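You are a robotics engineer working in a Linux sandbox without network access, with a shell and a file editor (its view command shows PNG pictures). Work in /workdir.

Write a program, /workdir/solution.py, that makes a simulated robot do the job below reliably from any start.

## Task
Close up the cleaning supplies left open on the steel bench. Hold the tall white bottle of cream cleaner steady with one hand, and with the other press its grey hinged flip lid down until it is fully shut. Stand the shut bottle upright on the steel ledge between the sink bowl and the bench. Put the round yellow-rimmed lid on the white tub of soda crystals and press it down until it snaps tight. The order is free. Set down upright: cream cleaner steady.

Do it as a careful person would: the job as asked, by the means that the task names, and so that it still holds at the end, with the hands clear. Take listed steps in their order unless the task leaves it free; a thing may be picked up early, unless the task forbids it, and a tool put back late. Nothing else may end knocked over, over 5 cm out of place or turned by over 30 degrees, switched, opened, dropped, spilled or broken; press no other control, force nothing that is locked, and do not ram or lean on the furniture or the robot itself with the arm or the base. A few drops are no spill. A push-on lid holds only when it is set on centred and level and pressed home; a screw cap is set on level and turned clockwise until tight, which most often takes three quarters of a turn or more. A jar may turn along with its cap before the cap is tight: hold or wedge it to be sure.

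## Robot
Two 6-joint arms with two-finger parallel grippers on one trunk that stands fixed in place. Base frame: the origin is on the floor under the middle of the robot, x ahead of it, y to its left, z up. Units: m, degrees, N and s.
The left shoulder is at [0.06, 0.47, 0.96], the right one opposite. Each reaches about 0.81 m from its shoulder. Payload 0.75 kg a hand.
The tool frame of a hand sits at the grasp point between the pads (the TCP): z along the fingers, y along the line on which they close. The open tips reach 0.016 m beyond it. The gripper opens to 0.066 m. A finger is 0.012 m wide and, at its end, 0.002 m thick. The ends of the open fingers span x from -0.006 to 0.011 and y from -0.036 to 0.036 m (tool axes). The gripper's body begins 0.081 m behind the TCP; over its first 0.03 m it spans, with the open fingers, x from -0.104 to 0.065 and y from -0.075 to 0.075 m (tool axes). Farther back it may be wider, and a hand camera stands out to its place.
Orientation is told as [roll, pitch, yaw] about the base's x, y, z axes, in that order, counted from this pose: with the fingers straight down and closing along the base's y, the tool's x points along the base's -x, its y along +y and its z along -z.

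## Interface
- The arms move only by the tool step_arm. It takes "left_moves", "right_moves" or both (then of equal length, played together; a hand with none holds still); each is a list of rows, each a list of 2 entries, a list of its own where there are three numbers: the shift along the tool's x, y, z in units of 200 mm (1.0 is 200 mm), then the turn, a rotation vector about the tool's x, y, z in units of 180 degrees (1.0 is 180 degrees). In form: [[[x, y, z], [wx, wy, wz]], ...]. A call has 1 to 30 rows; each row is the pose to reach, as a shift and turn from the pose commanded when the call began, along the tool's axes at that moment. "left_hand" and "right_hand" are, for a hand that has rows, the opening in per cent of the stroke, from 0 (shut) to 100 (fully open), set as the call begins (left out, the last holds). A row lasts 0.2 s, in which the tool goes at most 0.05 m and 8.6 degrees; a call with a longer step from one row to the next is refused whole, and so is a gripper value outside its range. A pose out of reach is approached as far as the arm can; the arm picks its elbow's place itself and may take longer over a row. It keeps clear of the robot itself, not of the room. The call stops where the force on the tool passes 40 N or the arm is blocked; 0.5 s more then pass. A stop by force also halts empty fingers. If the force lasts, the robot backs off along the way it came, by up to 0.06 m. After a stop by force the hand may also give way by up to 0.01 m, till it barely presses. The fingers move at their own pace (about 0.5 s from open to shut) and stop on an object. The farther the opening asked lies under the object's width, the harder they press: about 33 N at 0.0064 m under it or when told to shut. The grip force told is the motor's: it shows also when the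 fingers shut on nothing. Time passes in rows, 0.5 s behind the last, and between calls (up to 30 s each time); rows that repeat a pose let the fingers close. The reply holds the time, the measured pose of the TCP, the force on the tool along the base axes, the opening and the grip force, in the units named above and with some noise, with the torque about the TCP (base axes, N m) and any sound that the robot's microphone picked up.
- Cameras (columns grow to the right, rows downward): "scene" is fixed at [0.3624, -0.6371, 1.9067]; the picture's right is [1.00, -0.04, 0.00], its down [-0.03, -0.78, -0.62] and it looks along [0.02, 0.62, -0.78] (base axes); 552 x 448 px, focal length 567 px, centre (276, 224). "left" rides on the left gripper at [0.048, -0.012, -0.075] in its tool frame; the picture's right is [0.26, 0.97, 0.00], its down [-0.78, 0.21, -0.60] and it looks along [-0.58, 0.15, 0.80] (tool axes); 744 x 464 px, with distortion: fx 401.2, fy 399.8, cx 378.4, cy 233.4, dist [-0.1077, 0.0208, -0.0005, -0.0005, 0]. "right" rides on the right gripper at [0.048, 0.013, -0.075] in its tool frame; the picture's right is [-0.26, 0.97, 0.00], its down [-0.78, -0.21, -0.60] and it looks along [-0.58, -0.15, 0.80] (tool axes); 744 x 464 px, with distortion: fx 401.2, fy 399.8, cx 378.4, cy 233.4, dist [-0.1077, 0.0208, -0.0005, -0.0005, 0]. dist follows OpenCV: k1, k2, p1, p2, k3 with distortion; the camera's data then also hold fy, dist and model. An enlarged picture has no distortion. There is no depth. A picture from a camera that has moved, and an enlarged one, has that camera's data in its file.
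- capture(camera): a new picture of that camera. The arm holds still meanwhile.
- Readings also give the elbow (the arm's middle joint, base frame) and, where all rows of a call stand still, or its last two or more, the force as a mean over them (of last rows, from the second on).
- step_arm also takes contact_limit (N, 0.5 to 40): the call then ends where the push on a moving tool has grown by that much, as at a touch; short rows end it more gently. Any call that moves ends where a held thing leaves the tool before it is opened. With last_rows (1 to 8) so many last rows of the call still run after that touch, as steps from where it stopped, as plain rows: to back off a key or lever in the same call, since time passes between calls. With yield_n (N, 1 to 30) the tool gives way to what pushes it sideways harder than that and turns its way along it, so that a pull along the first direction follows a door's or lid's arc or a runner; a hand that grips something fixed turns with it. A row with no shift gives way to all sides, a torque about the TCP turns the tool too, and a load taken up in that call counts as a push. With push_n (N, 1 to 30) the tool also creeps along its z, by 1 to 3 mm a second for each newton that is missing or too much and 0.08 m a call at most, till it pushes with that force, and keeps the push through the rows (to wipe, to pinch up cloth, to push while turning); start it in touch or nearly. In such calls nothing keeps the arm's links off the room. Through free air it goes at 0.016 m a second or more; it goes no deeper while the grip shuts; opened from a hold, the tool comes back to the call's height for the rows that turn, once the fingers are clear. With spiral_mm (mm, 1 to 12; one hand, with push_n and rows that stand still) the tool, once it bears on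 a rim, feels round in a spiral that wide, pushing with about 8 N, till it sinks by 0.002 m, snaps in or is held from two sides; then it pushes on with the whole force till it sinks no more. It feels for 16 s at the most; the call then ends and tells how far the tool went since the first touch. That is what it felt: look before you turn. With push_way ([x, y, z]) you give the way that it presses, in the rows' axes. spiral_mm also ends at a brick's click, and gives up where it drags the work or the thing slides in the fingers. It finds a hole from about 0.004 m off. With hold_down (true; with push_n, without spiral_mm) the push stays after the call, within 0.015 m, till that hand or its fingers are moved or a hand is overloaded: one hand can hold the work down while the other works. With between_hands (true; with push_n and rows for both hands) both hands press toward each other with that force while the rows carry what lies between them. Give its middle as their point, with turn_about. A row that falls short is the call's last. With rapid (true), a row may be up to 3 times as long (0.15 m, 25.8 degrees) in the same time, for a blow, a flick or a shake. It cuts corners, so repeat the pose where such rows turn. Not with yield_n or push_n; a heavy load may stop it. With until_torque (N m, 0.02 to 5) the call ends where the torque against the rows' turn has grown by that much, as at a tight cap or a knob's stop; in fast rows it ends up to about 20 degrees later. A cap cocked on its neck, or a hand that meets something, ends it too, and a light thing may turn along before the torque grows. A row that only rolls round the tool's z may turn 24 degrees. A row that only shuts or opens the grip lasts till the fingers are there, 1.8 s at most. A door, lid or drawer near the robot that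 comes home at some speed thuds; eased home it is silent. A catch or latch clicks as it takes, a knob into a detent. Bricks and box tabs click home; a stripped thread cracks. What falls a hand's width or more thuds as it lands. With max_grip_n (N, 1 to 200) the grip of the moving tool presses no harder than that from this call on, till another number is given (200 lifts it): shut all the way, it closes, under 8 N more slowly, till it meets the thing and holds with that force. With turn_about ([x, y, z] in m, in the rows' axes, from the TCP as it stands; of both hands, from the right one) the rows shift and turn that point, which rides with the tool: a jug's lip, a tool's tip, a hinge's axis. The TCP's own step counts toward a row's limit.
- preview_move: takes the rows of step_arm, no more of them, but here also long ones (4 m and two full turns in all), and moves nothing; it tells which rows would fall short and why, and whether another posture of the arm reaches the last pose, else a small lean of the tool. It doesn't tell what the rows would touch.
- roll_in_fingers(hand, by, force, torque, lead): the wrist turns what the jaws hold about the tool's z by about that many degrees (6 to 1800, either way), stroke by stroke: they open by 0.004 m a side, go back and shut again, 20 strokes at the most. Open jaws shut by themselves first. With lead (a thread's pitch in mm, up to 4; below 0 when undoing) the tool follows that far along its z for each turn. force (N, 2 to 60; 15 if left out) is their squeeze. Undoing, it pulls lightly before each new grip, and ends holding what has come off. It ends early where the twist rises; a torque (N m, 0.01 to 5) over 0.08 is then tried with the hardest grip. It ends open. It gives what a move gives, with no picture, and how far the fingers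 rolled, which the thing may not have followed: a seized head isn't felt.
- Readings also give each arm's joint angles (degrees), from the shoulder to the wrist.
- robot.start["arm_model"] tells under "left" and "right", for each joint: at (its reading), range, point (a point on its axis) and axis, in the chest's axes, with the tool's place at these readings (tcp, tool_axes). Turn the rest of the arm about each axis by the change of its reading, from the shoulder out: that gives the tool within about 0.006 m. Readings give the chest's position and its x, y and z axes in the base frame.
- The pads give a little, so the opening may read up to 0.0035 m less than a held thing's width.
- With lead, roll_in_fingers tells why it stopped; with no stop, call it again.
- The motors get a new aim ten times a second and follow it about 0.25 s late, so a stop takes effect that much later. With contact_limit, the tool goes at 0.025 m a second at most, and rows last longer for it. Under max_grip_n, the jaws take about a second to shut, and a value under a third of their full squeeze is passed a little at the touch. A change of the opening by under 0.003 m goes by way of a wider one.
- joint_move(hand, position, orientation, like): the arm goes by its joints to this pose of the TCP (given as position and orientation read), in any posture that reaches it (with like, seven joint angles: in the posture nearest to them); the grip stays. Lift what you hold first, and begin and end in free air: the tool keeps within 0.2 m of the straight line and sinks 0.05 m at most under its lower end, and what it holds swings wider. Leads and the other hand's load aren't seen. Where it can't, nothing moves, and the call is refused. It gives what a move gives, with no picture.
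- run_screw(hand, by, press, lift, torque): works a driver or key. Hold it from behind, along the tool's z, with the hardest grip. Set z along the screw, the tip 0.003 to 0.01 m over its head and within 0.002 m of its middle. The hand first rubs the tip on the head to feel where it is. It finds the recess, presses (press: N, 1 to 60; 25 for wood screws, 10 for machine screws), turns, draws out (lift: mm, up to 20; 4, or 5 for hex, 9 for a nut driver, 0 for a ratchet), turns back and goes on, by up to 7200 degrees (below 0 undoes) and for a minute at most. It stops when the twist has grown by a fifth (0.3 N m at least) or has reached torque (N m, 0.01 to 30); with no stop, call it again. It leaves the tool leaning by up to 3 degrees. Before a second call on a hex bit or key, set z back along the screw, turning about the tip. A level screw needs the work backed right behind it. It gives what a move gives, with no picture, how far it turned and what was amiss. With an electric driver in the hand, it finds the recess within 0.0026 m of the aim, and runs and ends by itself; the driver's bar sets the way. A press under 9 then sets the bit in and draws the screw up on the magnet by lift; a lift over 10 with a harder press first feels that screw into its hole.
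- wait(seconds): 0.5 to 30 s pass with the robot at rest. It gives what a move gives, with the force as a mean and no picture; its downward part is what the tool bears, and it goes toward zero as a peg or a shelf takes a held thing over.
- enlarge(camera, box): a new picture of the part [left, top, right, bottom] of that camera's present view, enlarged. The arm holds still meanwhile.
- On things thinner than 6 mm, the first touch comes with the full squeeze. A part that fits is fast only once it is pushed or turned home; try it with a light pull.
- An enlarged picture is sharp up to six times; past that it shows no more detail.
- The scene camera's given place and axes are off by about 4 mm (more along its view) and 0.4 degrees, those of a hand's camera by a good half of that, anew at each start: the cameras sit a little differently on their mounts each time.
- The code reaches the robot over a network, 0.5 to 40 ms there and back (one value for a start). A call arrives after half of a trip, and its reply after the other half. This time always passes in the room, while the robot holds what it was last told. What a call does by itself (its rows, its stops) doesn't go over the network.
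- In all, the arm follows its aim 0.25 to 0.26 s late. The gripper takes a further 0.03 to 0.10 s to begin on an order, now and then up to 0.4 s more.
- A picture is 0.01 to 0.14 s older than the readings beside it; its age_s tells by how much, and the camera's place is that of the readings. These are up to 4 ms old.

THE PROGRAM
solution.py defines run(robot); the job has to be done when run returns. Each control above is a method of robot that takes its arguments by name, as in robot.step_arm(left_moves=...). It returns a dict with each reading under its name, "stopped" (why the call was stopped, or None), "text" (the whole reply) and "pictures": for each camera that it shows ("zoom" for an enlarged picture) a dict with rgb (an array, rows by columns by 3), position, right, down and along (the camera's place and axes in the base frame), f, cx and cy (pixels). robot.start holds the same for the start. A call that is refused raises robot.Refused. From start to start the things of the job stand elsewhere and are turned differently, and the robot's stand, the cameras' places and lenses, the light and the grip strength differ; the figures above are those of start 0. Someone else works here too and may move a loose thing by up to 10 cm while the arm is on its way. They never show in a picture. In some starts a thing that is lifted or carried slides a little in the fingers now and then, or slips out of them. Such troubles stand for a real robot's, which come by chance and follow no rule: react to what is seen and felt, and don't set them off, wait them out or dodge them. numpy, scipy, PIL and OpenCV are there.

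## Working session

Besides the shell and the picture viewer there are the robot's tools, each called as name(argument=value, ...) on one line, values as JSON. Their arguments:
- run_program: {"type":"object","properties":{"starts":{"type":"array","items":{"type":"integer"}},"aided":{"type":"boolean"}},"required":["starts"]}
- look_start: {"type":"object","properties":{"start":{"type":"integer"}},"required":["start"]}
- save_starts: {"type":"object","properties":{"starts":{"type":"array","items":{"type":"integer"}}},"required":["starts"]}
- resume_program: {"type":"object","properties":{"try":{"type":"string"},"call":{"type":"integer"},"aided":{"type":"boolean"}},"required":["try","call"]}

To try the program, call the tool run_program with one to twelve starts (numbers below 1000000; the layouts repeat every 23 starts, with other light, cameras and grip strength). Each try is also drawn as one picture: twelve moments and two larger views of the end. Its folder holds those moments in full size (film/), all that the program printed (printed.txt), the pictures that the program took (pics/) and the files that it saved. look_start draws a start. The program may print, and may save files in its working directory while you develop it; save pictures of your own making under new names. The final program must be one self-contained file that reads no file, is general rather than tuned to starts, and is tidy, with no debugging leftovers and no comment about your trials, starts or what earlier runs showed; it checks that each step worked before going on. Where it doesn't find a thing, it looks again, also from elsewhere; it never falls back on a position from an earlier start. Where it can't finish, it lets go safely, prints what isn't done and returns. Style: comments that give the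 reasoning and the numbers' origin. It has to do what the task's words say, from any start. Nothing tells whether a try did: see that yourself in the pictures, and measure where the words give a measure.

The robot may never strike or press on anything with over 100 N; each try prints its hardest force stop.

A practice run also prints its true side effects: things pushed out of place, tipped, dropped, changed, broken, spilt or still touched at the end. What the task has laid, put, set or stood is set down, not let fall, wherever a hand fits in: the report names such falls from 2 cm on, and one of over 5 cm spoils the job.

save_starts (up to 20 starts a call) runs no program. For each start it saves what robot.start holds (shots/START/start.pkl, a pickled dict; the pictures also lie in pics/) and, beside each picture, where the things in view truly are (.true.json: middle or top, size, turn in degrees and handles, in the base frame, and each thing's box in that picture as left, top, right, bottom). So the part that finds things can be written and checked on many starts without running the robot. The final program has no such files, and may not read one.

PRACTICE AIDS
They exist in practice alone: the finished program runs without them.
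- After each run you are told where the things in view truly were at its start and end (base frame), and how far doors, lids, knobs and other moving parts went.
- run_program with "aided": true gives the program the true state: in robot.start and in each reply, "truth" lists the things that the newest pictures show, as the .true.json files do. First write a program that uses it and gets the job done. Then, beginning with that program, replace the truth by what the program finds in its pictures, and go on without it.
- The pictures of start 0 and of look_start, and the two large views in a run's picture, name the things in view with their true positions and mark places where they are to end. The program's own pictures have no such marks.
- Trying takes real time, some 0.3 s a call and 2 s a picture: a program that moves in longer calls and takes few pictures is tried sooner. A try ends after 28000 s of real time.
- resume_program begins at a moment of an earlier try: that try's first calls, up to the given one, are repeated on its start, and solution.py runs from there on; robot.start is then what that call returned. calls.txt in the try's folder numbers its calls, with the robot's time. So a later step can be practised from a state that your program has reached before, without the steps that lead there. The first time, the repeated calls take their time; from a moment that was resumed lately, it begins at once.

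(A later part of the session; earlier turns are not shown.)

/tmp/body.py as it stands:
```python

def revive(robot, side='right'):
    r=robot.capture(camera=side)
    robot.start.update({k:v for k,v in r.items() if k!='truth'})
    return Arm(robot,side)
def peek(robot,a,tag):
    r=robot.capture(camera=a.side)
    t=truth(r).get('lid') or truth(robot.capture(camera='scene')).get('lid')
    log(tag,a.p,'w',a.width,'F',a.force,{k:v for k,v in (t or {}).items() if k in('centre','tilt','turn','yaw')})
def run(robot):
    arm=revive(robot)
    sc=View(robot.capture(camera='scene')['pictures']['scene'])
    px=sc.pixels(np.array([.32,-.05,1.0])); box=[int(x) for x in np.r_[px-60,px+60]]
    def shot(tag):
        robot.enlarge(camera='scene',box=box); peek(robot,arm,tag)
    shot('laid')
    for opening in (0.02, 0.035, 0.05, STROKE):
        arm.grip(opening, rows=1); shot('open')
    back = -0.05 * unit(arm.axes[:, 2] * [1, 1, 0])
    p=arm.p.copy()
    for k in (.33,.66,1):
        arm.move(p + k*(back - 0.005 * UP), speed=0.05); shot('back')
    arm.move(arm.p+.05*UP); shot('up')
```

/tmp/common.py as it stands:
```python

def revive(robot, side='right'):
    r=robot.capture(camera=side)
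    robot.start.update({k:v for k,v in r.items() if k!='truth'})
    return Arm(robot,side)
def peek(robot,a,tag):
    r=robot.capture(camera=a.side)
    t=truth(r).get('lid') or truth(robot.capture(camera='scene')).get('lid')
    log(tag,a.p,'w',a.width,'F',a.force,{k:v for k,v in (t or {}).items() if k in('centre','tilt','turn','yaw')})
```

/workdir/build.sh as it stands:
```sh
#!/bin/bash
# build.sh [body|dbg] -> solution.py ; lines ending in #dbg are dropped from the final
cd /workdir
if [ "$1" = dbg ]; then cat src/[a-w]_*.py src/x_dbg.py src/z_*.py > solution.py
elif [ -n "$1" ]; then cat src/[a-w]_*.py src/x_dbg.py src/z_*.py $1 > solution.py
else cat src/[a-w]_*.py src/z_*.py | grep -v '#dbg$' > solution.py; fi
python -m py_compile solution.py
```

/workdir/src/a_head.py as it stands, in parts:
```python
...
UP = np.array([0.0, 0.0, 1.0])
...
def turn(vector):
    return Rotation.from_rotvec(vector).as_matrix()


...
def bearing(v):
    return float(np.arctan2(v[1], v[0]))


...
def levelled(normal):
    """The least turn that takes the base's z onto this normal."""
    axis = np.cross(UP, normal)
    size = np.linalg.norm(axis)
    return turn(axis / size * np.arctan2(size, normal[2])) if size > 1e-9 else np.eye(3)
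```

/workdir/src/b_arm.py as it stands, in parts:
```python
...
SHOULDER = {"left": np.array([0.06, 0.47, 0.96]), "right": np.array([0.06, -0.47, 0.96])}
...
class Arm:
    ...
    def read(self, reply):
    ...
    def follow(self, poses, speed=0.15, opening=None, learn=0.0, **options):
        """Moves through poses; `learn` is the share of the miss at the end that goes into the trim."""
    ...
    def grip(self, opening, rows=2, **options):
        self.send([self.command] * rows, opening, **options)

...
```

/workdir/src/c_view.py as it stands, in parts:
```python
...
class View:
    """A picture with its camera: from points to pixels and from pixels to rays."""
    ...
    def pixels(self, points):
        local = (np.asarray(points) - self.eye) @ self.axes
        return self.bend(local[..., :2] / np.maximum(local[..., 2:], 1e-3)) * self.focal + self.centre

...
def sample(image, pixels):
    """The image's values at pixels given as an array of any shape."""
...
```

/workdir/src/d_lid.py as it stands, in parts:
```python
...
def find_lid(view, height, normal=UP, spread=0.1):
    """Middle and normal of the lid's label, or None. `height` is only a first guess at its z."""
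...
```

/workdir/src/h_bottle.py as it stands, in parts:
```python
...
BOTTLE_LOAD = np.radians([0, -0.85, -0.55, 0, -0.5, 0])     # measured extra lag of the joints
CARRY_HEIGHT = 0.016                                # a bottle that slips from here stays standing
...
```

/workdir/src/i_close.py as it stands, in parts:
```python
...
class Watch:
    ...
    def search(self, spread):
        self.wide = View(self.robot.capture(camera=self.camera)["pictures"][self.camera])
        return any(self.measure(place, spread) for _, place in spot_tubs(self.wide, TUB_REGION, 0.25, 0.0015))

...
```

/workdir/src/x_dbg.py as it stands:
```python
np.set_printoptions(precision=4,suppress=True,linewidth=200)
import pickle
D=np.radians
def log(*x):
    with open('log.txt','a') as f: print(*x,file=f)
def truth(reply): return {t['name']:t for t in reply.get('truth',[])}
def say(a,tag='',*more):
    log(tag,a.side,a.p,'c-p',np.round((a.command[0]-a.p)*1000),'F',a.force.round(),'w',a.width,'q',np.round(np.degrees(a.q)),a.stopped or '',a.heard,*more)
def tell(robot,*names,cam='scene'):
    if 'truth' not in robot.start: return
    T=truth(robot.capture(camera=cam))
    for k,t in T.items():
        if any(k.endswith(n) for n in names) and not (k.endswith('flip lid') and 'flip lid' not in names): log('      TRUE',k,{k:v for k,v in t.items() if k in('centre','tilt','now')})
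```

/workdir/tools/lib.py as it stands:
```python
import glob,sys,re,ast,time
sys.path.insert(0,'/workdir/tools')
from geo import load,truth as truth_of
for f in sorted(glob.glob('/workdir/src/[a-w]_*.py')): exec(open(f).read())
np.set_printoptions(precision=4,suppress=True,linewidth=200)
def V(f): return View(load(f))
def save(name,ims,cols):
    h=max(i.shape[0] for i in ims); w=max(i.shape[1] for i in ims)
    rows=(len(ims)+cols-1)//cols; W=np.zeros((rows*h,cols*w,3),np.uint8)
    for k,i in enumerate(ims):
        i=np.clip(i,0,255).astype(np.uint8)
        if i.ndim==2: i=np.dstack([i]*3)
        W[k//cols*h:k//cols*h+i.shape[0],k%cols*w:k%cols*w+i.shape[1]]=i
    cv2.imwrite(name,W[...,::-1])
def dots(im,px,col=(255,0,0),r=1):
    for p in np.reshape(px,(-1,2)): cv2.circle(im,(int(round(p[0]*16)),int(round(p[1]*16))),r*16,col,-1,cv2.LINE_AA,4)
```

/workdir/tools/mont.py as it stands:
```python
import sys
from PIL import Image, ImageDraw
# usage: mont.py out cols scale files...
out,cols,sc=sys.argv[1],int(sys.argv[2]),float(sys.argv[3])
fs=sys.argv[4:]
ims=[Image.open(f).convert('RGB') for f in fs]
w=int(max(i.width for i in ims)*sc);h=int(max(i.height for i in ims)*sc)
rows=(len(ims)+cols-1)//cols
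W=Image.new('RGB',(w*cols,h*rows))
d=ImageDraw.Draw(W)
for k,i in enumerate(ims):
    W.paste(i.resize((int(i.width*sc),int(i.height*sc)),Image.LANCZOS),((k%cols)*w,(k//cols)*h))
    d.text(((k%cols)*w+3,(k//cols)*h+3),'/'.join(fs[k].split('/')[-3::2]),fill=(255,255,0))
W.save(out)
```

```bash
cd /workdir && cat runs/049_start95/log.txt | cut -c1-170; python tools/mont.py view/m.png 3 0.8 $(ls runs/049_start95/pics/*zoom.png | tail -9)
```

```text
laid [ 0.3042 -0.0449  1.004 ] w 0.0037 F [-0.4 -1.7  6.4] {'centre': [0.347, -0.058, 1.003], 'yaw': -95.0, 'tilt': 7}
open [ 0.3044 -0.045   1.0022] w 0.0192 F [-0.4 -1.2  5.1] {'centre': [0.347, -0.058, 1.0], 'yaw': -95.0, 'tilt': 1}
open [ 0.3041 -0.0449  1.0089] w 0.0334 F [-2.4 -5.2 10.2] {'centre': [0.347, -0.058, 1.0], 'yaw': -95.0, 'tilt': 1}
open [ 0.3042 -0.0447  1.0158] w 0.0474 F [-3.4 -5.  14.8] {'centre': [0.347, -0.058, 1.0], 'yaw': -95.0, 'tilt': 0}
open [ 0.3038 -0.0445  1.0234] w 0.0626 F [ -4.  -13.3  20.6] {'centre': [0.347, -0.058, 1.0], 'yaw': -95.0, 'tilt': 0}
back [ 0.2884 -0.042   1.0201] w 0.0659 F [  0.  -17.6   1.7] {'centre': [0.337, -0.057, 0.999], 'yaw': -95.0, 'tilt': 3}
back [ 0.2717 -0.0391  1.0198] w 0.0659 F [  1.1 -17.    1.7] {'centre': [0.332, -0.057, 0.999], 'yaw': -95.0, 'tilt': 2}
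back [ 0.2544 -0.0365  1.0182] w 0.0659 F [  1.4 -16.7   1. ] {'centre': [0.315, -0.053, 0.998], 'yaw': -94.0, 'tilt': 3}
up [ 0.2535 -0.0378  1.0701] w 0.0659 F [ 0.7 -0.7 -7.7] {'centre': [0.309, -0.051, 1.019], 'yaw': -92.0, 'tilt': 29}
```

View /workdir/view/m.png

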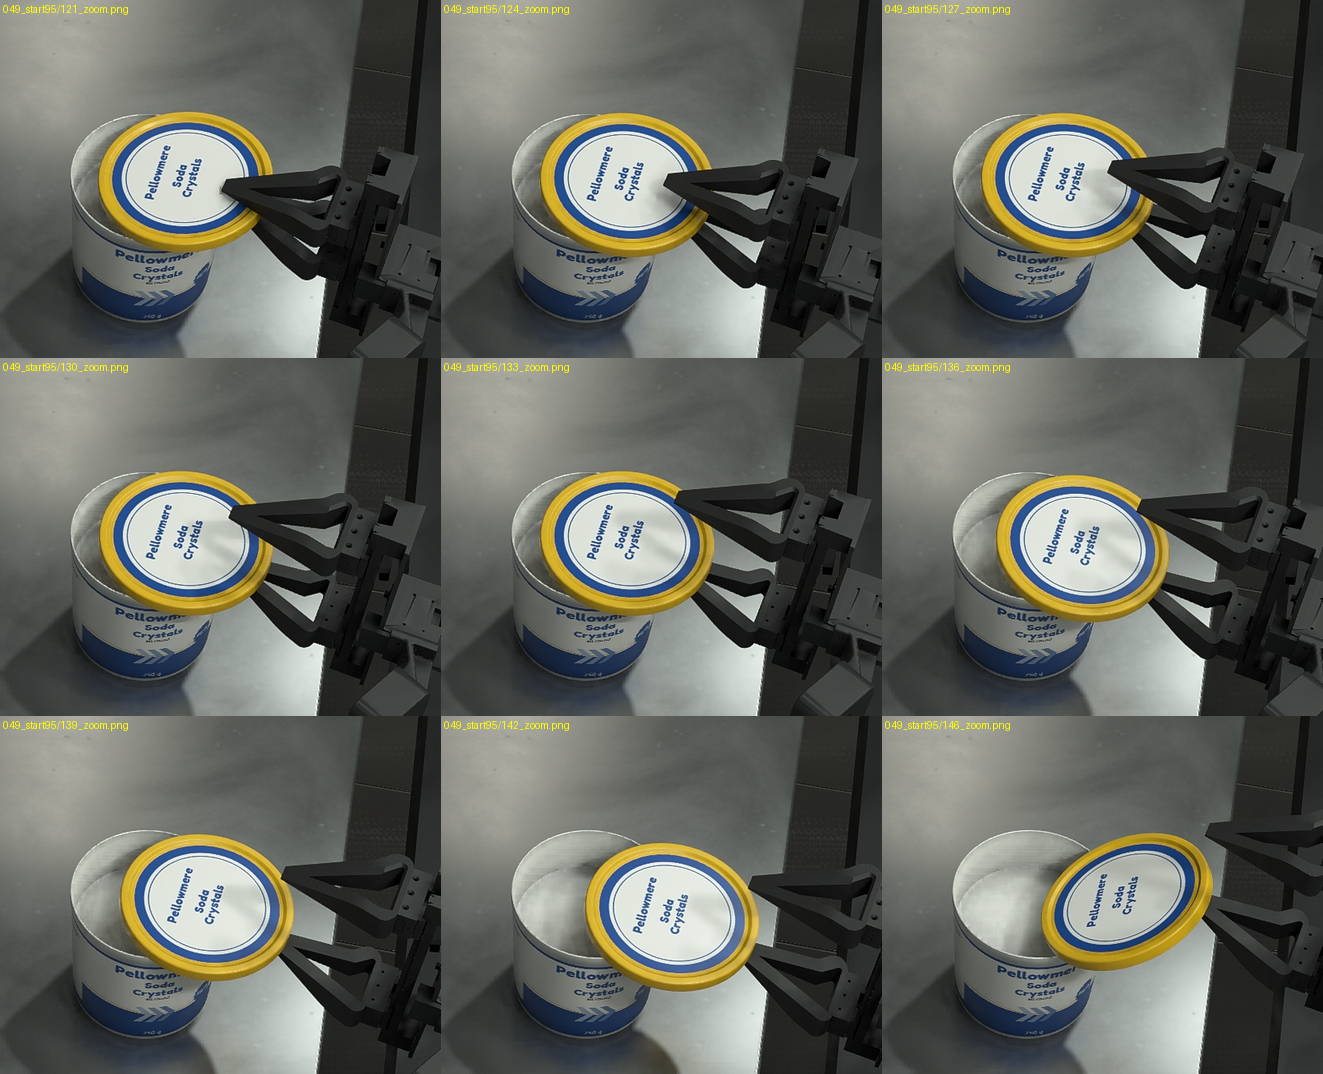

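```bash
cd /workdir; cat > /tmp/t7.py <<'EOF'
exec(open('/workdir/tools/lib.py').read())
def log(*a): pass
out=[]
for d in sorted(glob.glob('/workdir/runs/04[02378]_start*')):
    L=open(d+'/log.txt').read()
    w=re.search(r'^laid.* w (\S+)',L,re.M)
    z=sorted(glob.glob(d+'/pics/*_zoom.png'))
    res=[]
    for f in z[1:7]:
        v=V(f)
        lid=find_lid(v,1.02,UP,.2)
        if lid is None or lid[1][0]<0.08: continue
        ax=levelled(lid[1]); g=np.mgrid[-.045:.045:.0005,-.045:.045:.0005]
        pts=lid[0]+g[0,...,None]*ax[:,0]+g[1,...,None]*ax[:,1]
        c=sample(v.rgb,v.pixels(pts)); r=np.hypot(*g)
        white=np.median(c[r<.038],axis=0)
        dark=(c[...,2]<.4*white[2])&(c[...,2]/white[2]<1.6*c[...,0]/white[0])&(r<.045)
        dark=ndimage.binary_opening(dark,iterations=2)
        if dark.any(): res.append(round(58-1000*r[dark].min(),1))
    print(d[-11:],w and w[1],res[:1],res[-1:])
EOF
python /tmp/t7.py | sed 's/np.float64//g' | sort -k2 | awk '{printf "%s | ", $0; if (NR%2==0) print ""}'
```

```text
048_start95 0.0029 [(35.8)] [(35.8)] | 040_start45 0.0042 [(27.5)] [(27.0)] | 
040_start46 0.0045 [(24.9)] [(24.9)] | 040_start51 0.0046 [(26.7)] [(26.7)] | 
048_start97 0.0048 [(24.3)] [(24.4)] | 047_start84 0.0049 [(22.6)] [(22.5)] | 
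042_start63 0.005 [(24.6)] [(24.4)] | 040_start41 0.0051 [(20.0)] [(20.5)] | 
042_start60 0.0052 [(20.0)] [(20.0)] | 047_start81 0.0052 [(20.0)] [(20.1)] | 
040_start40 0.0052 [(20.4)] [(20.0)] | 047_start85 0.0052 [(22.2)] [(22.1)] | 
043_start73 0.0052 [(23.0)] [(23.4)] | 048_start92 0.0052 [(26.8)] [(26.7)] | 
047_start76 0.0053 [(21.0)] [(21.0)] | 048_start96 0.0053 [(21.0)] [(21.0)] | 
043_start69 0.0053 [(21.5)] [(21.7)] | 048_start86 0.0053 [(21.9)] [(21.9)] | 
043_start65 0.0053 [(22.0)] [(21.9)] | 048_start89 0.0054 [(20.4)] [(20.8)] | 
047_start82 0.0054 [(21.7)] [(21.6)] | 040_start42 0.0054 [(22.5)] [(22.5)] | 
047_start83 0.0054 [(22.5)] [(22.5)] | 042_start56 0.0054 [(22.7)] [(22.7)] | 
042_start54 0.0055 [(20.0)] [(20.0)] | 048_start88 0.0055 [(20.2)] [(20.3)] | 
040_start43 0.0055 [(20.3)] [(20.5)] | 042_start57 0.0055 [(20.8)] [(20.9)] | 
040_start47 0.0055 [(21.7)] [(21.7)] | 042_start53 0.0055 [(22.1)] [(22.1)] | 
048_start94 0.0055 [(22.5)] [(22.5)] | 047_start79 0.0055 [(22.6)] [(22.4)] | 
042_start62 0.0056 [(18.6)] [(18.6)] | 043_start72 0.0056 [(19.7)] [(19.8)] | 
047_start80 0.0056 [(20.4)] [(20.4)] | 048_start90 0.0056 [(20.7)] [(20.5)] | 
047_start77 0.0056 [(21.3)] [(21.3)] | 043_start64 0.0056 [(21.5)] [(21.5)] | 
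043_start54 0.0056 [(22.0)] [(21.0)] | 040_start48 0.0056 [(22.9)] [(22.8)] | 
043_start59 0.0056 [(23.9)] [(23.8)] | 048_start91 0.0057 [(19.5)] [(19.5)] | 
040_start50 0.0057 [(20.5)] [(20.5)] | 043_start71 0.0057 [(21.0)] [(21.0)] | 
040_start49 0.0057 [(21.3)] [(21.3)] | 042_start55 0.0057 [(21.4)] [(21.3)] | 
042_start58 0.0057 [(21.5)] [(21.5)] | 047_start78 0.0057 [(22.0)] [(21.9)] | 
042_start52 0.0057 [(22.0)] [(22.0)] | 043_start66 0.0057 [(22.5)] [(22.5)] | 
043_start70 0.0057 [(22.6)] [(22.6)] | 047_start75 0.0058 [(21.5)] [(21.5)] | 
048_start87 0.0058 [(21.5)] [(21.5)] | 047_start74 0.0058 [(22.0)] [(22.0)] | 
048_start93 0.0058 [(22.3)] [(22.3)] | 043_start67 0.0059 [(21.3)] [(21.2)] | 
043_start68 0.0059 [(23.0)] [(23.0)] | 042_start61 0.0059 [(23.7)] [(23.5)] | 
042_start59 0.0059 [(25.1)] [(24.9)] | 040_start44 0.0061 [(19.2)] [(19.4)] | 
```

```bash
cd /workdir && cat /tmp/common.py > /tmp/body.py; cat >> /tmp/body.py <<'EOF'
def bot(robot,a,tag):
    T=truth(robot.capture(camera='scene')); T.update(truth(robot.capture(camera='left')))
    log(tag,a.p,'w',a.width,'F',a.force.round(),[(k[-6:],{k:v for k,v in t.items() if k in('centre','tilt','yaw','now')}) for k,t in T.items() if 'cream' in k])
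def run(robot):
    r=robot.capture(camera='left'); 
    class A: pass
    a=A(); a.p=np.array(r['left_position']); a.width=r['left_grip_width']; a.force=np.array(r['left_contact_force'])
    bot(robot,a,'end of leg')
    sc=View(robot.capture(camera='scene')['pictures']['scene'])
    px=sc.pixels(np.array([.38,.28,1.02])); box=[int(x) for x in np.r_[px-90,px+90]]
    robot.enlarge(camera='scene',box=box)
EOF
./build.sh /tmp/body.py
```

```text
(no output)
```

resume_program(try="048_start97", call=37, aided=true)

```text
start 97: the program crashed; ended at 65 s after 1 calls; force stops 0; side effects: cream cleaner lid is still touched; picture: runs/050_start97/film.png
truly, at the start (base frame, m): cream cleaner bottle middle [0.396, 0.068, 1.036], turned -71.0 degrees; cream cleaner flip lid middle [0.403, 0.078, 1.193], turned to 50.0 degrees (shut 0.0, open 165.0); sink ledge top [0.69, 0.295, 0.88], turned -90.0 degrees; soda crystals tub middle [0.413, -0.092, 0.942], turned -5.0 degrees; lid middle [0.47, -0.23, 0.893], turned -90.0 degrees; teaspoon middle [0.63, -0.535, 0.895], turned -88.0 degrees
truly, at the end (base frame, m): cream cleaner bottle middle [0.393, 0.258, 1.039], turned -49.0 degrees; cream cleaner flip lid middle [0.391, 0.305, 1.184], turned to 17.0 degrees (shut 0.0, open 165.0); sink ledge top [0.69, 0.295, 0.88], turned -90.0 degrees; soda crystals tub middle [0.413, -0.092, 0.942], turned -5.0 degrees; lid middle [0.47, -0.23, 0.893], turned -90.0 degrees
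truly, parts that move: cream cleaner flip lid turns from 0 (shut) to 165 (open) degrees: 50 at the start, -0 to 50 on the way, 17 at the end
Traceback (most recent call last):
  File "solution.py", line 1610, in run
    a=A(); a.p=np.array(r['left_position']); a.width=r['left_grip_width']; a.force=np.array(r['left_contact_force'])
                        ~^^^^^^^^^^^^^^^^^
KeyError: 'left_position'
```

```bash
cd /workdir && grep -h -B1 'slipped' runs/04[0-8]_*/log.txt | grep carry | sed -E 's/q \[[^]]*\]//; s/the commanded.*one//' | cut -c1-170; cat /tmp/common.py > /tmp/body.py; cat >> /tmp/body.py <<'EOF'
def bot(robot,a,tag):
    T=truth(robot.capture(camera='scene')); T.update(truth(robot.capture(camera='left')))
    b,f=T.get('cream cleaner bottle',{}),T.get('cream cleaner flip lid',{})
    log(tag,a.p,'c-p',np.round(1000*(a.command[0]-a.p)),'w',a.width,'F',a.force.round(),b.get('centre'),b.get('tilt'),f.get('centre'),f.get('now'),a.stopped)
def run(robot):
    a=revive(robot,'left'); a.load=BOTTLE_LOAD
    start,held=a.pose
    bot(robot,a,'start')
    a.follow([(start+CARRY_HEIGHT*UP,held)],.05,learn=.5); bot(robot,a,'lift')
    for y in np.arange(start[1]+.02,.31,.02):
        place=np.r_[start[0],y,start[2]+CARRY_HEIGHT]
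        axes = turn([0, 0, bearing(place - SHOULDER['left']) - bearing(held[:, 2])]) @ held
        a.follow([(place,axes)],.05,learn=.5); bot(robot,a,'go')
        if a.width<.027: break
EOF
./build.sh /tmp/body.py
```

```text
carry left [0.378  0.1564 1.1919] c-p [-1.  0.  2.] F [ 3. -0.  4.] w 0.0001  stopped in row 12 (left hand): the held thing left the tool;   30
carry left [0.385  0.1092 1.1915] c-p [-3.  5. 24.] F [-1.  0. -6.] w 0.027    30
carry left [0.371  0.1577 1.192 ] c-p [-0.  1.  1.] F [ 2. -3.  6.] w 0.0002  stopped in row 12 (left hand): the held thing left the tool;   31
carry left [0.4507 0.0238 1.1936] c-p [-11.   4.  26.] F [ 15. -13.   6.] w 0.0268   heard: click 32
carry left [0.4334 0.0219 1.1963] c-p [0. 1. 2.] F [-1. -2.  4.] w 0.0001  stopped in row 11 (left hand): the held thing left the tool;   34
carry left [0.5629 0.1868 1.1901] c-p [-1. -0.  2.] F [2. 1. 4.] w 0.0  stopped in row 10 (left hand): the held thing left the tool;   31
carry left [0.6098 0.187  1.1842] c-p [-10.   5.  38.] F [-0.  1. -5.] w 0.0239    27
carry left [0.3818 0.0963 1.1935] c-p [ 0. -0.  0.] F [ 0. -0.  5.] w 0.0  stopped in row 2 (left hand): the held thing left the tool;   29
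carry left [0.3784 0.2894 1.1862] c-p [-5.  5. 12.] F [10. -8.  3.] w 0.022    22
carry left [0.3765 0.3052 1.1874] c-p [-5.  4. 11.] F [11. -9.  3.] w 0.0234    24
```

resume_program(try="048_start97", call=35, aided=true)

```text
start 97: the program ran to its end; ended at 63 s after 13 calls; force stops 0; side effects: none; picture: runs/051_start97/film.png
truly, at the start (base frame, m): cream cleaner bottle middle [0.396, 0.068, 1.036], turned -71.0 degrees; cream cleaner flip lid middle [0.403, 0.078, 1.193], turned to 50.0 degrees (shut 0.0, open 165.0); sink ledge top [0.69, 0.295, 0.88], turned -90.0 degrees; soda crystals tub middle [0.413, -0.092, 0.942], turned -5.0 degrees; lid middle [0.47, -0.23, 0.893], turned -90.0 degrees; teaspoon middle [0.63, -0.535, 0.895], turned -88.0 degrees
truly, at the end (base frame, m): cream cleaner bottle middle [0.389, 0.084, 1.036], turned -72.0 degrees; cream cleaner flip lid middle [0.39, 0.084, 1.185], turned to -0.0 degrees (shut 0.0, open 165.0); sink ledge top [0.69, 0.295, 0.88], turned -90.0 degrees; soda crystals tub middle [0.413, -0.092, 0.942], turned -5.0 degrees; lid middle [0.47, -0.23, 0.893], turned -90.0 degrees; mug middle [0.745, 0.06, 0.959], turned 60.0 degrees
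truly, parts that move: cream cleaner flip lid turns from 0 (shut) to 165 (open) degrees: 50 at the start, -0 to 50 on the way, -0 at the end
```

```bash
cd /workdir && cut -c1-220 runs/051_start97/log.txt; python tools/mont.py view/m.png 2 0.8 $(ls runs/051_start97/pics/*left.png | tail -4)
```

```text
start [0.3822 0.0634 1.164 ] c-p [ 0.  0. -0.] w 0.032 F [ 1. -3.  9.] [0.393, 0.067, 1.036] 1 [0.394, 0.069, 1.185] -0.0 None
lift [0.3821 0.0628 1.1791] c-p [-6.  9. 40.] w 0.0309 F [  2.  -3. -16.] [0.388, 0.062, 1.052] 4 [0.394, 0.068, 1.2] -0.0 None
go [0.3835 0.0834 1.181 ] c-p [-6.  9. 32.] w 0.0309 F [ 10. -16.   1.] [0.39, 0.082, 1.053] 4 [0.396, 0.089, 1.201] -0.0 None
go [0.3804 0.1065 1.1951] c-p [-4.  6. 16.] w 0.0002 F [  9. -12.   6.] [0.389, 0.084, 1.036] 0 [0.39, 0.084, 1.185] -0.0 None
```

View /workdir/view/m.png

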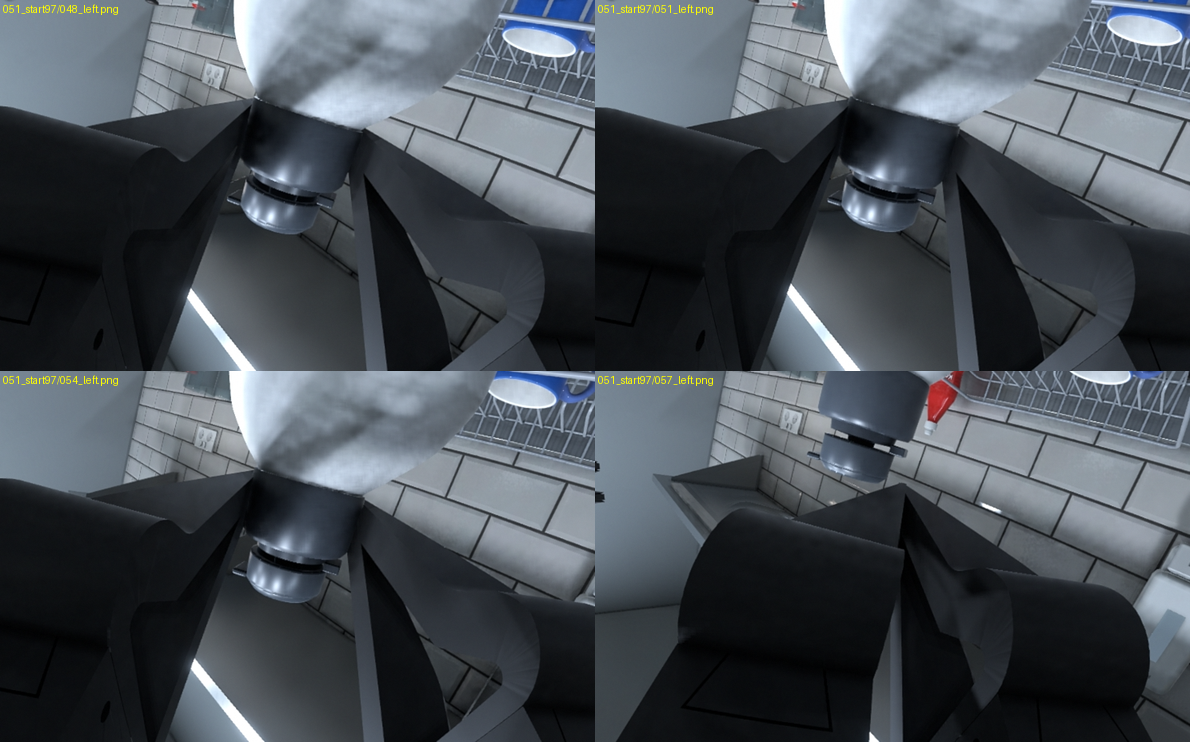

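```bash
cd /workdir; cat /tmp/common.py > /tmp/body.py; cat >> /tmp/body.py <<'EOF'
def run(robot):
    a=revive(robot,'left')
    for o in (0,.022,.024,.025,.026,.027,.028,0):
        a.grip(.04,rows=3); a.grip(o,rows=4); log(o,a.width,a.squeeze)
EOF
./build.sh /tmp/body.py
```

```text
(no output)
```

resume_program(try="048_start97", call=35)

```text
start 97: the program ran to its end; ended at 81 s after 18 calls; force stops 0; side effects: cream cleaner is still touched; picture: runs/052_start97/film.png
truly, at the start (base frame, m): cream cleaner bottle middle [0.396, 0.068, 1.036], turned -71.0 degrees; cream cleaner flip lid middle [0.403, 0.078, 1.193], turned to 50.0 degrees (shut 0.0, open 165.0); sink ledge top [0.69, 0.295, 0.88], turned -90.0 degrees; soda crystals tub middle [0.413, -0.092, 0.942], turned -5.0 degrees; lid middle [0.47, -0.23, 0.893], turned -90.0 degrees; teaspoon middle [0.63, -0.535, 0.895], turned -88.0 degrees
truly, at the end (base frame, m): cream cleaner bottle middle [0.394, 0.067, 1.036], turned -69.0 degrees; cream cleaner flip lid middle [0.395, 0.067, 1.185], turned to -0.0 degrees (shut 0.0, open 165.0); sink ledge top [0.69, 0.295, 0.88], turned -90.0 degrees; soda crystals tub middle [0.413, -0.092, 0.942], turned -5.0 degrees; spoon middle [0.63, -0.08, 0.897], turned -86.0 degrees; mug middle [0.745, 0.06, 0.959], turned 60.0 degrees; lid middle [0.47, -0.23, 0.893], turned -90.0 degrees
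truly, parts that move: cream cleaner flip lid turns from 0 (shut) to 165 (open) degrees: 50 at the start, -0 to 50 on the way, -0 at the end
```

```bash
cd /workdir && cat build.sh && ls src tools && wc -l src/*.py && cat runs/052_start97/log.txt
```

```text
#!/bin/bash
# build.sh [body|dbg] -> solution.py ; lines ending in #dbg are dropped from the final
cd /workdir
if [ "$1" = dbg ]; then cat src/[a-w]_*.py src/x_dbg.py src/z_*.py > solution.py
elif [ -n "$1" ]; then cat src/[a-w]_*.py src/x_dbg.py src/z_*.py $1 > solution.py
else cat src/[a-w]_*.py src/z_*.py | grep -v '#dbg$' > solution.py; fi
python -m py_compile solution.py
src:
a_head.py
b_arm.py
c_view.py
d_lid.py
e_cap.py
f_tub.py
g_bench.py
h_bottle.py
i_close.py
x_dbg.py
z_main.py

tools:
captest.py
fingerfit.py
geo.py
lib.py
lid0.py
list.py
mont.py
moved.py
nudges.py
shoves.py
sum.py
unused.py
   60 src/a_head.py
  211 src/b_arm.py
  105 src/c_view.py
   97 src/d_lid.py
  190 src/e_cap.py
   69 src/f_tub.py
   69 src/g_bench.py
  279 src/h_bottle.py
  408 src/i_close.py
   15 src/x_dbg.py
   91 src/z_main.py
 1594 total
0 0.0329 32.6
0.022 0.0331 33.1
0.024 0.0331 29.6
0.025 0.0331 26.9
0.026 0.0331 31.1
0.027 0.033 30.1
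0.028 0.0331 30.6
0 0.033 33.2
```

```bash
cd /workdir && cat src/a_head.py src/b_arm.py
```

```text
"""Closes up the cleaning supplies on the steel bench.

The bottle: the left hand holds it by the collar of its cap while a right fingertip presses the flip
lid down till it clicks. The left hand then carries it, low over the steel, to the ledge.

The tub: the right hand slides the lid to the bench's edge, pinches it there, lays it on the rim,
nudges it till it drops into place, and presses on its middle till it snaps.

The arms are soft and their readings are off by degrees, in a way that changes with posture. So each
hand measures its target with its own camera from near by, in the posture in which it will work.
Units are metres and radians, in the base frame.
"""
import contextlib
import itertools

import cv2
import numpy as np
from scipy import ndimage
from scipy.optimize import least_squares
from scipy.spatial.transform import Rotation

UP = np.array([0.0, 0.0, 1.0])


class Trouble(Exception):
    """A step could not be done; the text says which and why."""


def unit(v):
    v = np.asarray(v, float)
    return v / np.linalg.norm(v, axis=-1, keepdims=True)


def turn(vector):
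    return Rotation.from_rotvec(vector).as_matrix()


def turn_of(matrix):
    return Rotation.from_matrix(matrix).as_rotvec()


def heading(angle):
    return np.array([np.cos(angle), np.sin(angle), 0.0])


def bearing(v):
    return float(np.arctan2(v[1], v[0]))


def wrap(angle):
    return (angle + np.pi) % (2 * np.pi) - np.pi


def levelled(normal):
    """The least turn that takes the base's z onto this normal."""
    axis = np.cross(UP, normal)
    size = np.linalg.norm(axis)
    return turn(axis / size * np.arctan2(size, normal[2])) if size > 1e-9 else np.eye(3)


# ---------------------------------------------------------------- arms

# Link lengths as robot.start["arm_model"] gives them; they reproduce the readings to 0.3 mm.
SHOULDER = {"left": np.array([0.06, 0.47, 0.96]), "right": np.array([0.06, -0.47, 0.96])}
UPPER_ARM = np.array([0.05955, 0.0, 0.3])
FOREARM = 0.3
HAND = 0.1997
FLANGE_TO_TOOL = np.array([[0.0, 0.0, 1.0], [0.0, 1.0, 0.0], [-1.0, 0.0, 0.0]])
FINGERS_DOWN = np.diag([-1.0, 1.0, -1.0])
JOINT_RANGE = np.radians([[-170, 170], [-100, 67], [5, 175], [-170, 170], [-101, 122], [-170, 170]])
TIP = 0.016                                         # fingertips beyond the TCP
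TIP_MIDDLE = np.array([0.0033, 0.0, TIP])           # of the shut fingertips, in tool axes
TIP_CORNER = np.array([0.0081, 0.0, TIP])           # their lowest point when the hand slopes
STROKE = 0.066


def tool_axes(azimuth, dip, roll=0.0):
    """Fingers along the azimuth and `dip` below level; with no roll the camera is underneath."""
    return (turn([0, 0, azimuth]) @ turn([0, dip - np.pi / 2, 0]) @ FINGERS_DOWN
            @ turn([0, 0, roll]))


def forward(side, q):
    upper = turn([0, 0, q[0]]) @ turn([0, q[1], 0])
    fore = upper @ turn([0, q[2] - np.pi / 2, 0])
    flange = fore @ turn([q[3], 0, 0]) @ turn([0, q[4], 0]) @ turn([q[5], 0, 0])
    tcp = SHOULDER[side] + upper @ UPPER_ARM + FOREARM * fore[:, 0] + HAND * flange[:, 0]
    return tcp, flange @ FLANGE_TO_TOOL


def inverse(side, p, axes, like=np.zeros(6)):
    """Elbow-up joint angles with the wrist posture nearest to `like`; None if out of reach."""
    flange = axes @ FLANGE_TO_TOOL.T
    wrist = p - HAND * flange[:, 0] - SHOULDER[side]
    span, upper = np.linalg.norm(wrist), np.linalg.norm(UPPER_ARM)
    if not 0.05 < span < upper + FOREARM:
        return None
    rise = np.arcsin(wrist[2] / span)
    at_shoulder = np.arccos((upper ** 2 + span ** 2 - FOREARM ** 2) / (2 * upper * span))
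    at_wrist = np.arccos((FOREARM ** 2 + span ** 2 - upper ** 2) / (2 * FOREARM * span))
    q0 = bearing(wrist)
    q1 = np.arctan2(UPPER_ARM[2], UPPER_ARM[0]) - rise - at_shoulder
    q2 = at_wrist - rise - q1 + np.pi / 2
    m = (turn([0, 0, q0]) @ turn([0, q1 + q2 - np.pi / 2, 0])).T @ flange
    q3, q4, q5 = np.arctan2(m[1, 0], -m[2, 0]), np.arccos(min(m[0, 0], 1)), np.arctan2(m[0, 1], m[0, 2])
    postures = (np.array([q0, q1, q2, q3, q4, q5]),
                np.array([q0, q1, q2, wrap(q3 + np.pi), -q4, wrap(q5 + np.pi)]))
    return min(postures, key=lambda q: np.abs(q - like).sum())


def joint_lag(q):
    """How far friction keeps each joint from its command, after a move in the positive sense
    (first row) and in the negative sense. Fitted to free moves, good to 0.2 degrees; the
    shoulder lags most when it lifts the stretched arm."""
    elbow = (turn([0, q[1], 0]) @ UPPER_ARM)[0]
    lifting = 0.7 + 5.0 * elbow + 1.2 * np.sin(q[1] + q[2])
    return np.radians([[0.17, 0.1 - 1.6 * elbow, 0.03, 0.17, 0.17, 0.18],
                       [-0.15, -lifting, -0.85, -0.2, -0.45, -0.18]])


def between(a, b, share):
    return a[0] + share * (b[0] - a[0]), a[1] @ turn(share * turn_of(a[1].T @ b[1]))


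def gap(a, b):
    return np.linalg.norm(b[0] - a[0]), np.linalg.norm(turn_of(a[1].T @ b[1]))


class Arm:
    """One arm: its readings, the pose last commanded, and moves that allow for joint friction."""

    def __init__(self, robot, side):
        self.robot, self.side = robot, side
        self.trim = np.zeros((2, 6))                # learnt on top of joint_lag
        self.load = np.zeros(6)                     # what a carried weight adds to it
        self.heard, self.stopped = "", None
        self.mounts = []                            # measured shifts of the camera on its mount
        self.read(robot.start)
        # Its starting pose, swung outward: there it hides nothing on the bench from the scene camera.
        outward = np.radians(40 if side == "left" else -40)
        self.home = (SHOULDER[side] + 0.24 * heading(outward) + 0.2 * UP, tool_axes(outward, np.pi / 2))
        self.calibrate(View(robot.start["pictures"][side]))
        self.anchor(robot.start)

    def read(self, reply):
        side = self.side
        self.p = np.array(reply[side + "_position"])
        turned = Rotation.from_euler("xyz", reply[side + "_orientation"], degrees=True)
        self.axes = turned.as_matrix() @ FINGERS_DOWN
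        self.pose = (self.p, self.axes)
        self.force = np.array(reply[side + "_contact_force"])  #dbg
        self.width = reply[side + "_grip_width"]
        self.squeeze = reply[side + "_grip_force"]  #dbg
        self.heard += " ".join(line for line in reply["text"].splitlines() if line.startswith("heard"))
        told = np.radians(np.delete(reply[side + "_joint angles"], 2))
        if side == "left":                          # its yaw and roll joints are mirrored
            told *= [-1, 1, 1, -1, 1, -1]
        # The pose is told more finely than the joint angles are.
        q = inverse(side, self.p, self.axes, told)
        self.q = q if q is not None and np.abs(q - told).max() < 0.01 else told

    def anchor(self, reply):
        """Rows count from the commanded pose, which is never told. So, at first and whenever the
        robot has cut a move short, command the pose of this reply."""
        self.command = self.pose
        self.lead = np.zeros(6)                     # how far the command is ahead of each joint
        position, orientation, like = (list(reply[f"{self.side}_{name}"])
                                       for name in ("position", "orientation", "joint angles"))
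        with contextlib.suppress(self.robot.Refused):
            self.read(self.robot.joint_move(hand=self.side, position=position, orientation=orientation, like=like))

    def reaches(self, p, axes):
        """Whether the pose is in reach with the elbow still bent by 30 degrees."""
        q = inverse(self.side, p, axes, self.q)
        return q is not None and q[2] > 0.72 and bool(np.all((q > JOINT_RANGE[:, 0]) & (q < JOINT_RANGE[:, 1])))

    def plan(self, poses, speed):
        """Commands, one a row, that take the tool along straight lines through these poses."""
        way = [self.pose] + list(poses)
        rows = [max(d / (0.2 * speed), a / min(0.11, 1.2 * speed), 1e-6)
                for d, a in map(gap, way[:-1], way[1:])]
        marks = np.r_[0, np.cumsum(rows)]
        count = int(np.ceil(marks[-1])) + (2 if marks[-1] > 2 else 0)
        steps = np.minimum(1, np.minimum(np.arange(1, count + 1), np.arange(count, 0, -1)) / 3)
        commands, q, lead, moved = [], self.q, self.lead.copy(), np.zeros(6)
        for mark in np.cumsum(steps) / steps.sum() * marks[-1]:
            k = min(np.searchsorted(marks, mark) - 1, len(rows) - 1)
            q_next = inverse(self.side, *between(way[k], way[k + 1], (mark - marks[k]) / rows[k]), q)
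            if q_next is None:
                raise Trouble(f"the {self.side} arm cannot reach {np.round(way[k + 1][0], 3)}")
            change = wrap(q_next - q)
            moved = np.where(moved * change > 0, moved + change, change)
            q = q_next
            lag = joint_lag(q) + self.trim + self.load
            lead = np.where(moved > 4e-4, lag[0], np.where(moved < -4e-4, lag[1], lead))
            commands.append(forward(self.side, q + lead))
        return commands, q, lead, moved

    def send(self, commands, opening=None, **options):
        """Plays commanded poses. Returns False if the robot stopped the move."""
        poses = []
        for pose in commands:
            last = poses[-1] if poses else self.command
            d, a = gap(last, pose)
            parts = int(max(d / 0.048, a / 0.145)) + 1
            poses += [between(last, pose, (k + 1) / parts) for k in range(parts)]
        if opening is not None:
            options[self.side + "_hand"] = float(np.clip(100 * opening / STROKE, 0, 100))
        calls = (len(poses) + 29) // 30
        for call in range(calls):
            part = poses[call * len(poses) // calls:(call + 1) * len(poses) // calls]
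            p, axes = self.command
            options[self.side + "_moves"] = [[(axes.T @ (to - p) / 0.2).tolist(),
                                              (turn_of(axes.T @ turned) / np.pi).tolist()]
                                             for to, turned in part]
            reply = self.robot.step_arm(**options)
            self.read(reply)
            odd = [l for l in reply["text"].splitlines() if not l.startswith(("left_", "right_", "chest", "t:", "heard", "stops so far")) and "joints allow" not in l]  #dbg
            if odd: log("!!", odd)  #dbg
            self.stopped = reply["stopped"] or ("out of reach" if "short by" in reply["text"] else None)
            if self.stopped:
                self.anchor(reply)
                return False
            self.command = part[-1]
        return True

    def follow(self, poses, speed=0.15, opening=None, learn=0.0, **options):
        """Moves through poses; `learn` is the share of the miss at the end that goes into the trim."""
        commands, q, self.lead, moved = self.plan(poses, speed)
        if not self.send(commands, opening, **options):
            return False
        miss = wrap(q - self.q)
        self.lead = self.lead + miss
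        for j in np.flatnonzero(np.abs(moved) > 4e-4):
            if abs(q[4]) > 0.2 or j not in (3, 5):          # a straight wrist mixes its two rolls
                self.trim[int(moved[j] < 0), j] += learn * miss[j]
        self.trim = np.clip(self.trim, -0.012, 0.012)       # a blocked hand must not wind it up
        return True

    def move(self, p, axes=None, speed=0.15, opening=None, within=None):
        """Goes straight to a pose in free air; with `within` (m), corrects till it is that near."""
        goal = (np.array(p, float), self.axes if axes is None else axes)
        for attempt in range(4):
            if not self.follow([goal], speed, opening, learn=0.8 if attempt else 0.4):
                raise Trouble(f"the {self.side} arm was stopped: {self.stopped}")
            if within is None or np.linalg.norm(goal[0] - self.p) < within:
                break

    def grip(self, opening, rows=2, **options):
        self.send([self.command] * rows, opening, **options)

    def relax(self):
        """Commands the pose that the hand has, so that it doesn't spring away when it lets go."""
        self.load, self.lead = np.zeros(6), joint_lag(self.q).mean(0)
        self.send([forward(self.side, self.q + self.lead)] * 2)

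    def calibrate(self, view):
        if len(self.mounts) < 5 and self.width > STROKE - 0.001:
            shift = mount_shift(view, self.p, self.axes)
            if shift is not None:
                self.mounts.append(shift)

    def look(self):
        """A picture from the hand, with the camera put where it truly is from the fingers."""
        view = View(self.robot.capture(camera=self.side)["pictures"][self.side])
        self.calibrate(view)
        if self.mounts:
            view.eye = view.eye + self.axes @ np.median(self.mounts, axis=0)
        return view
```

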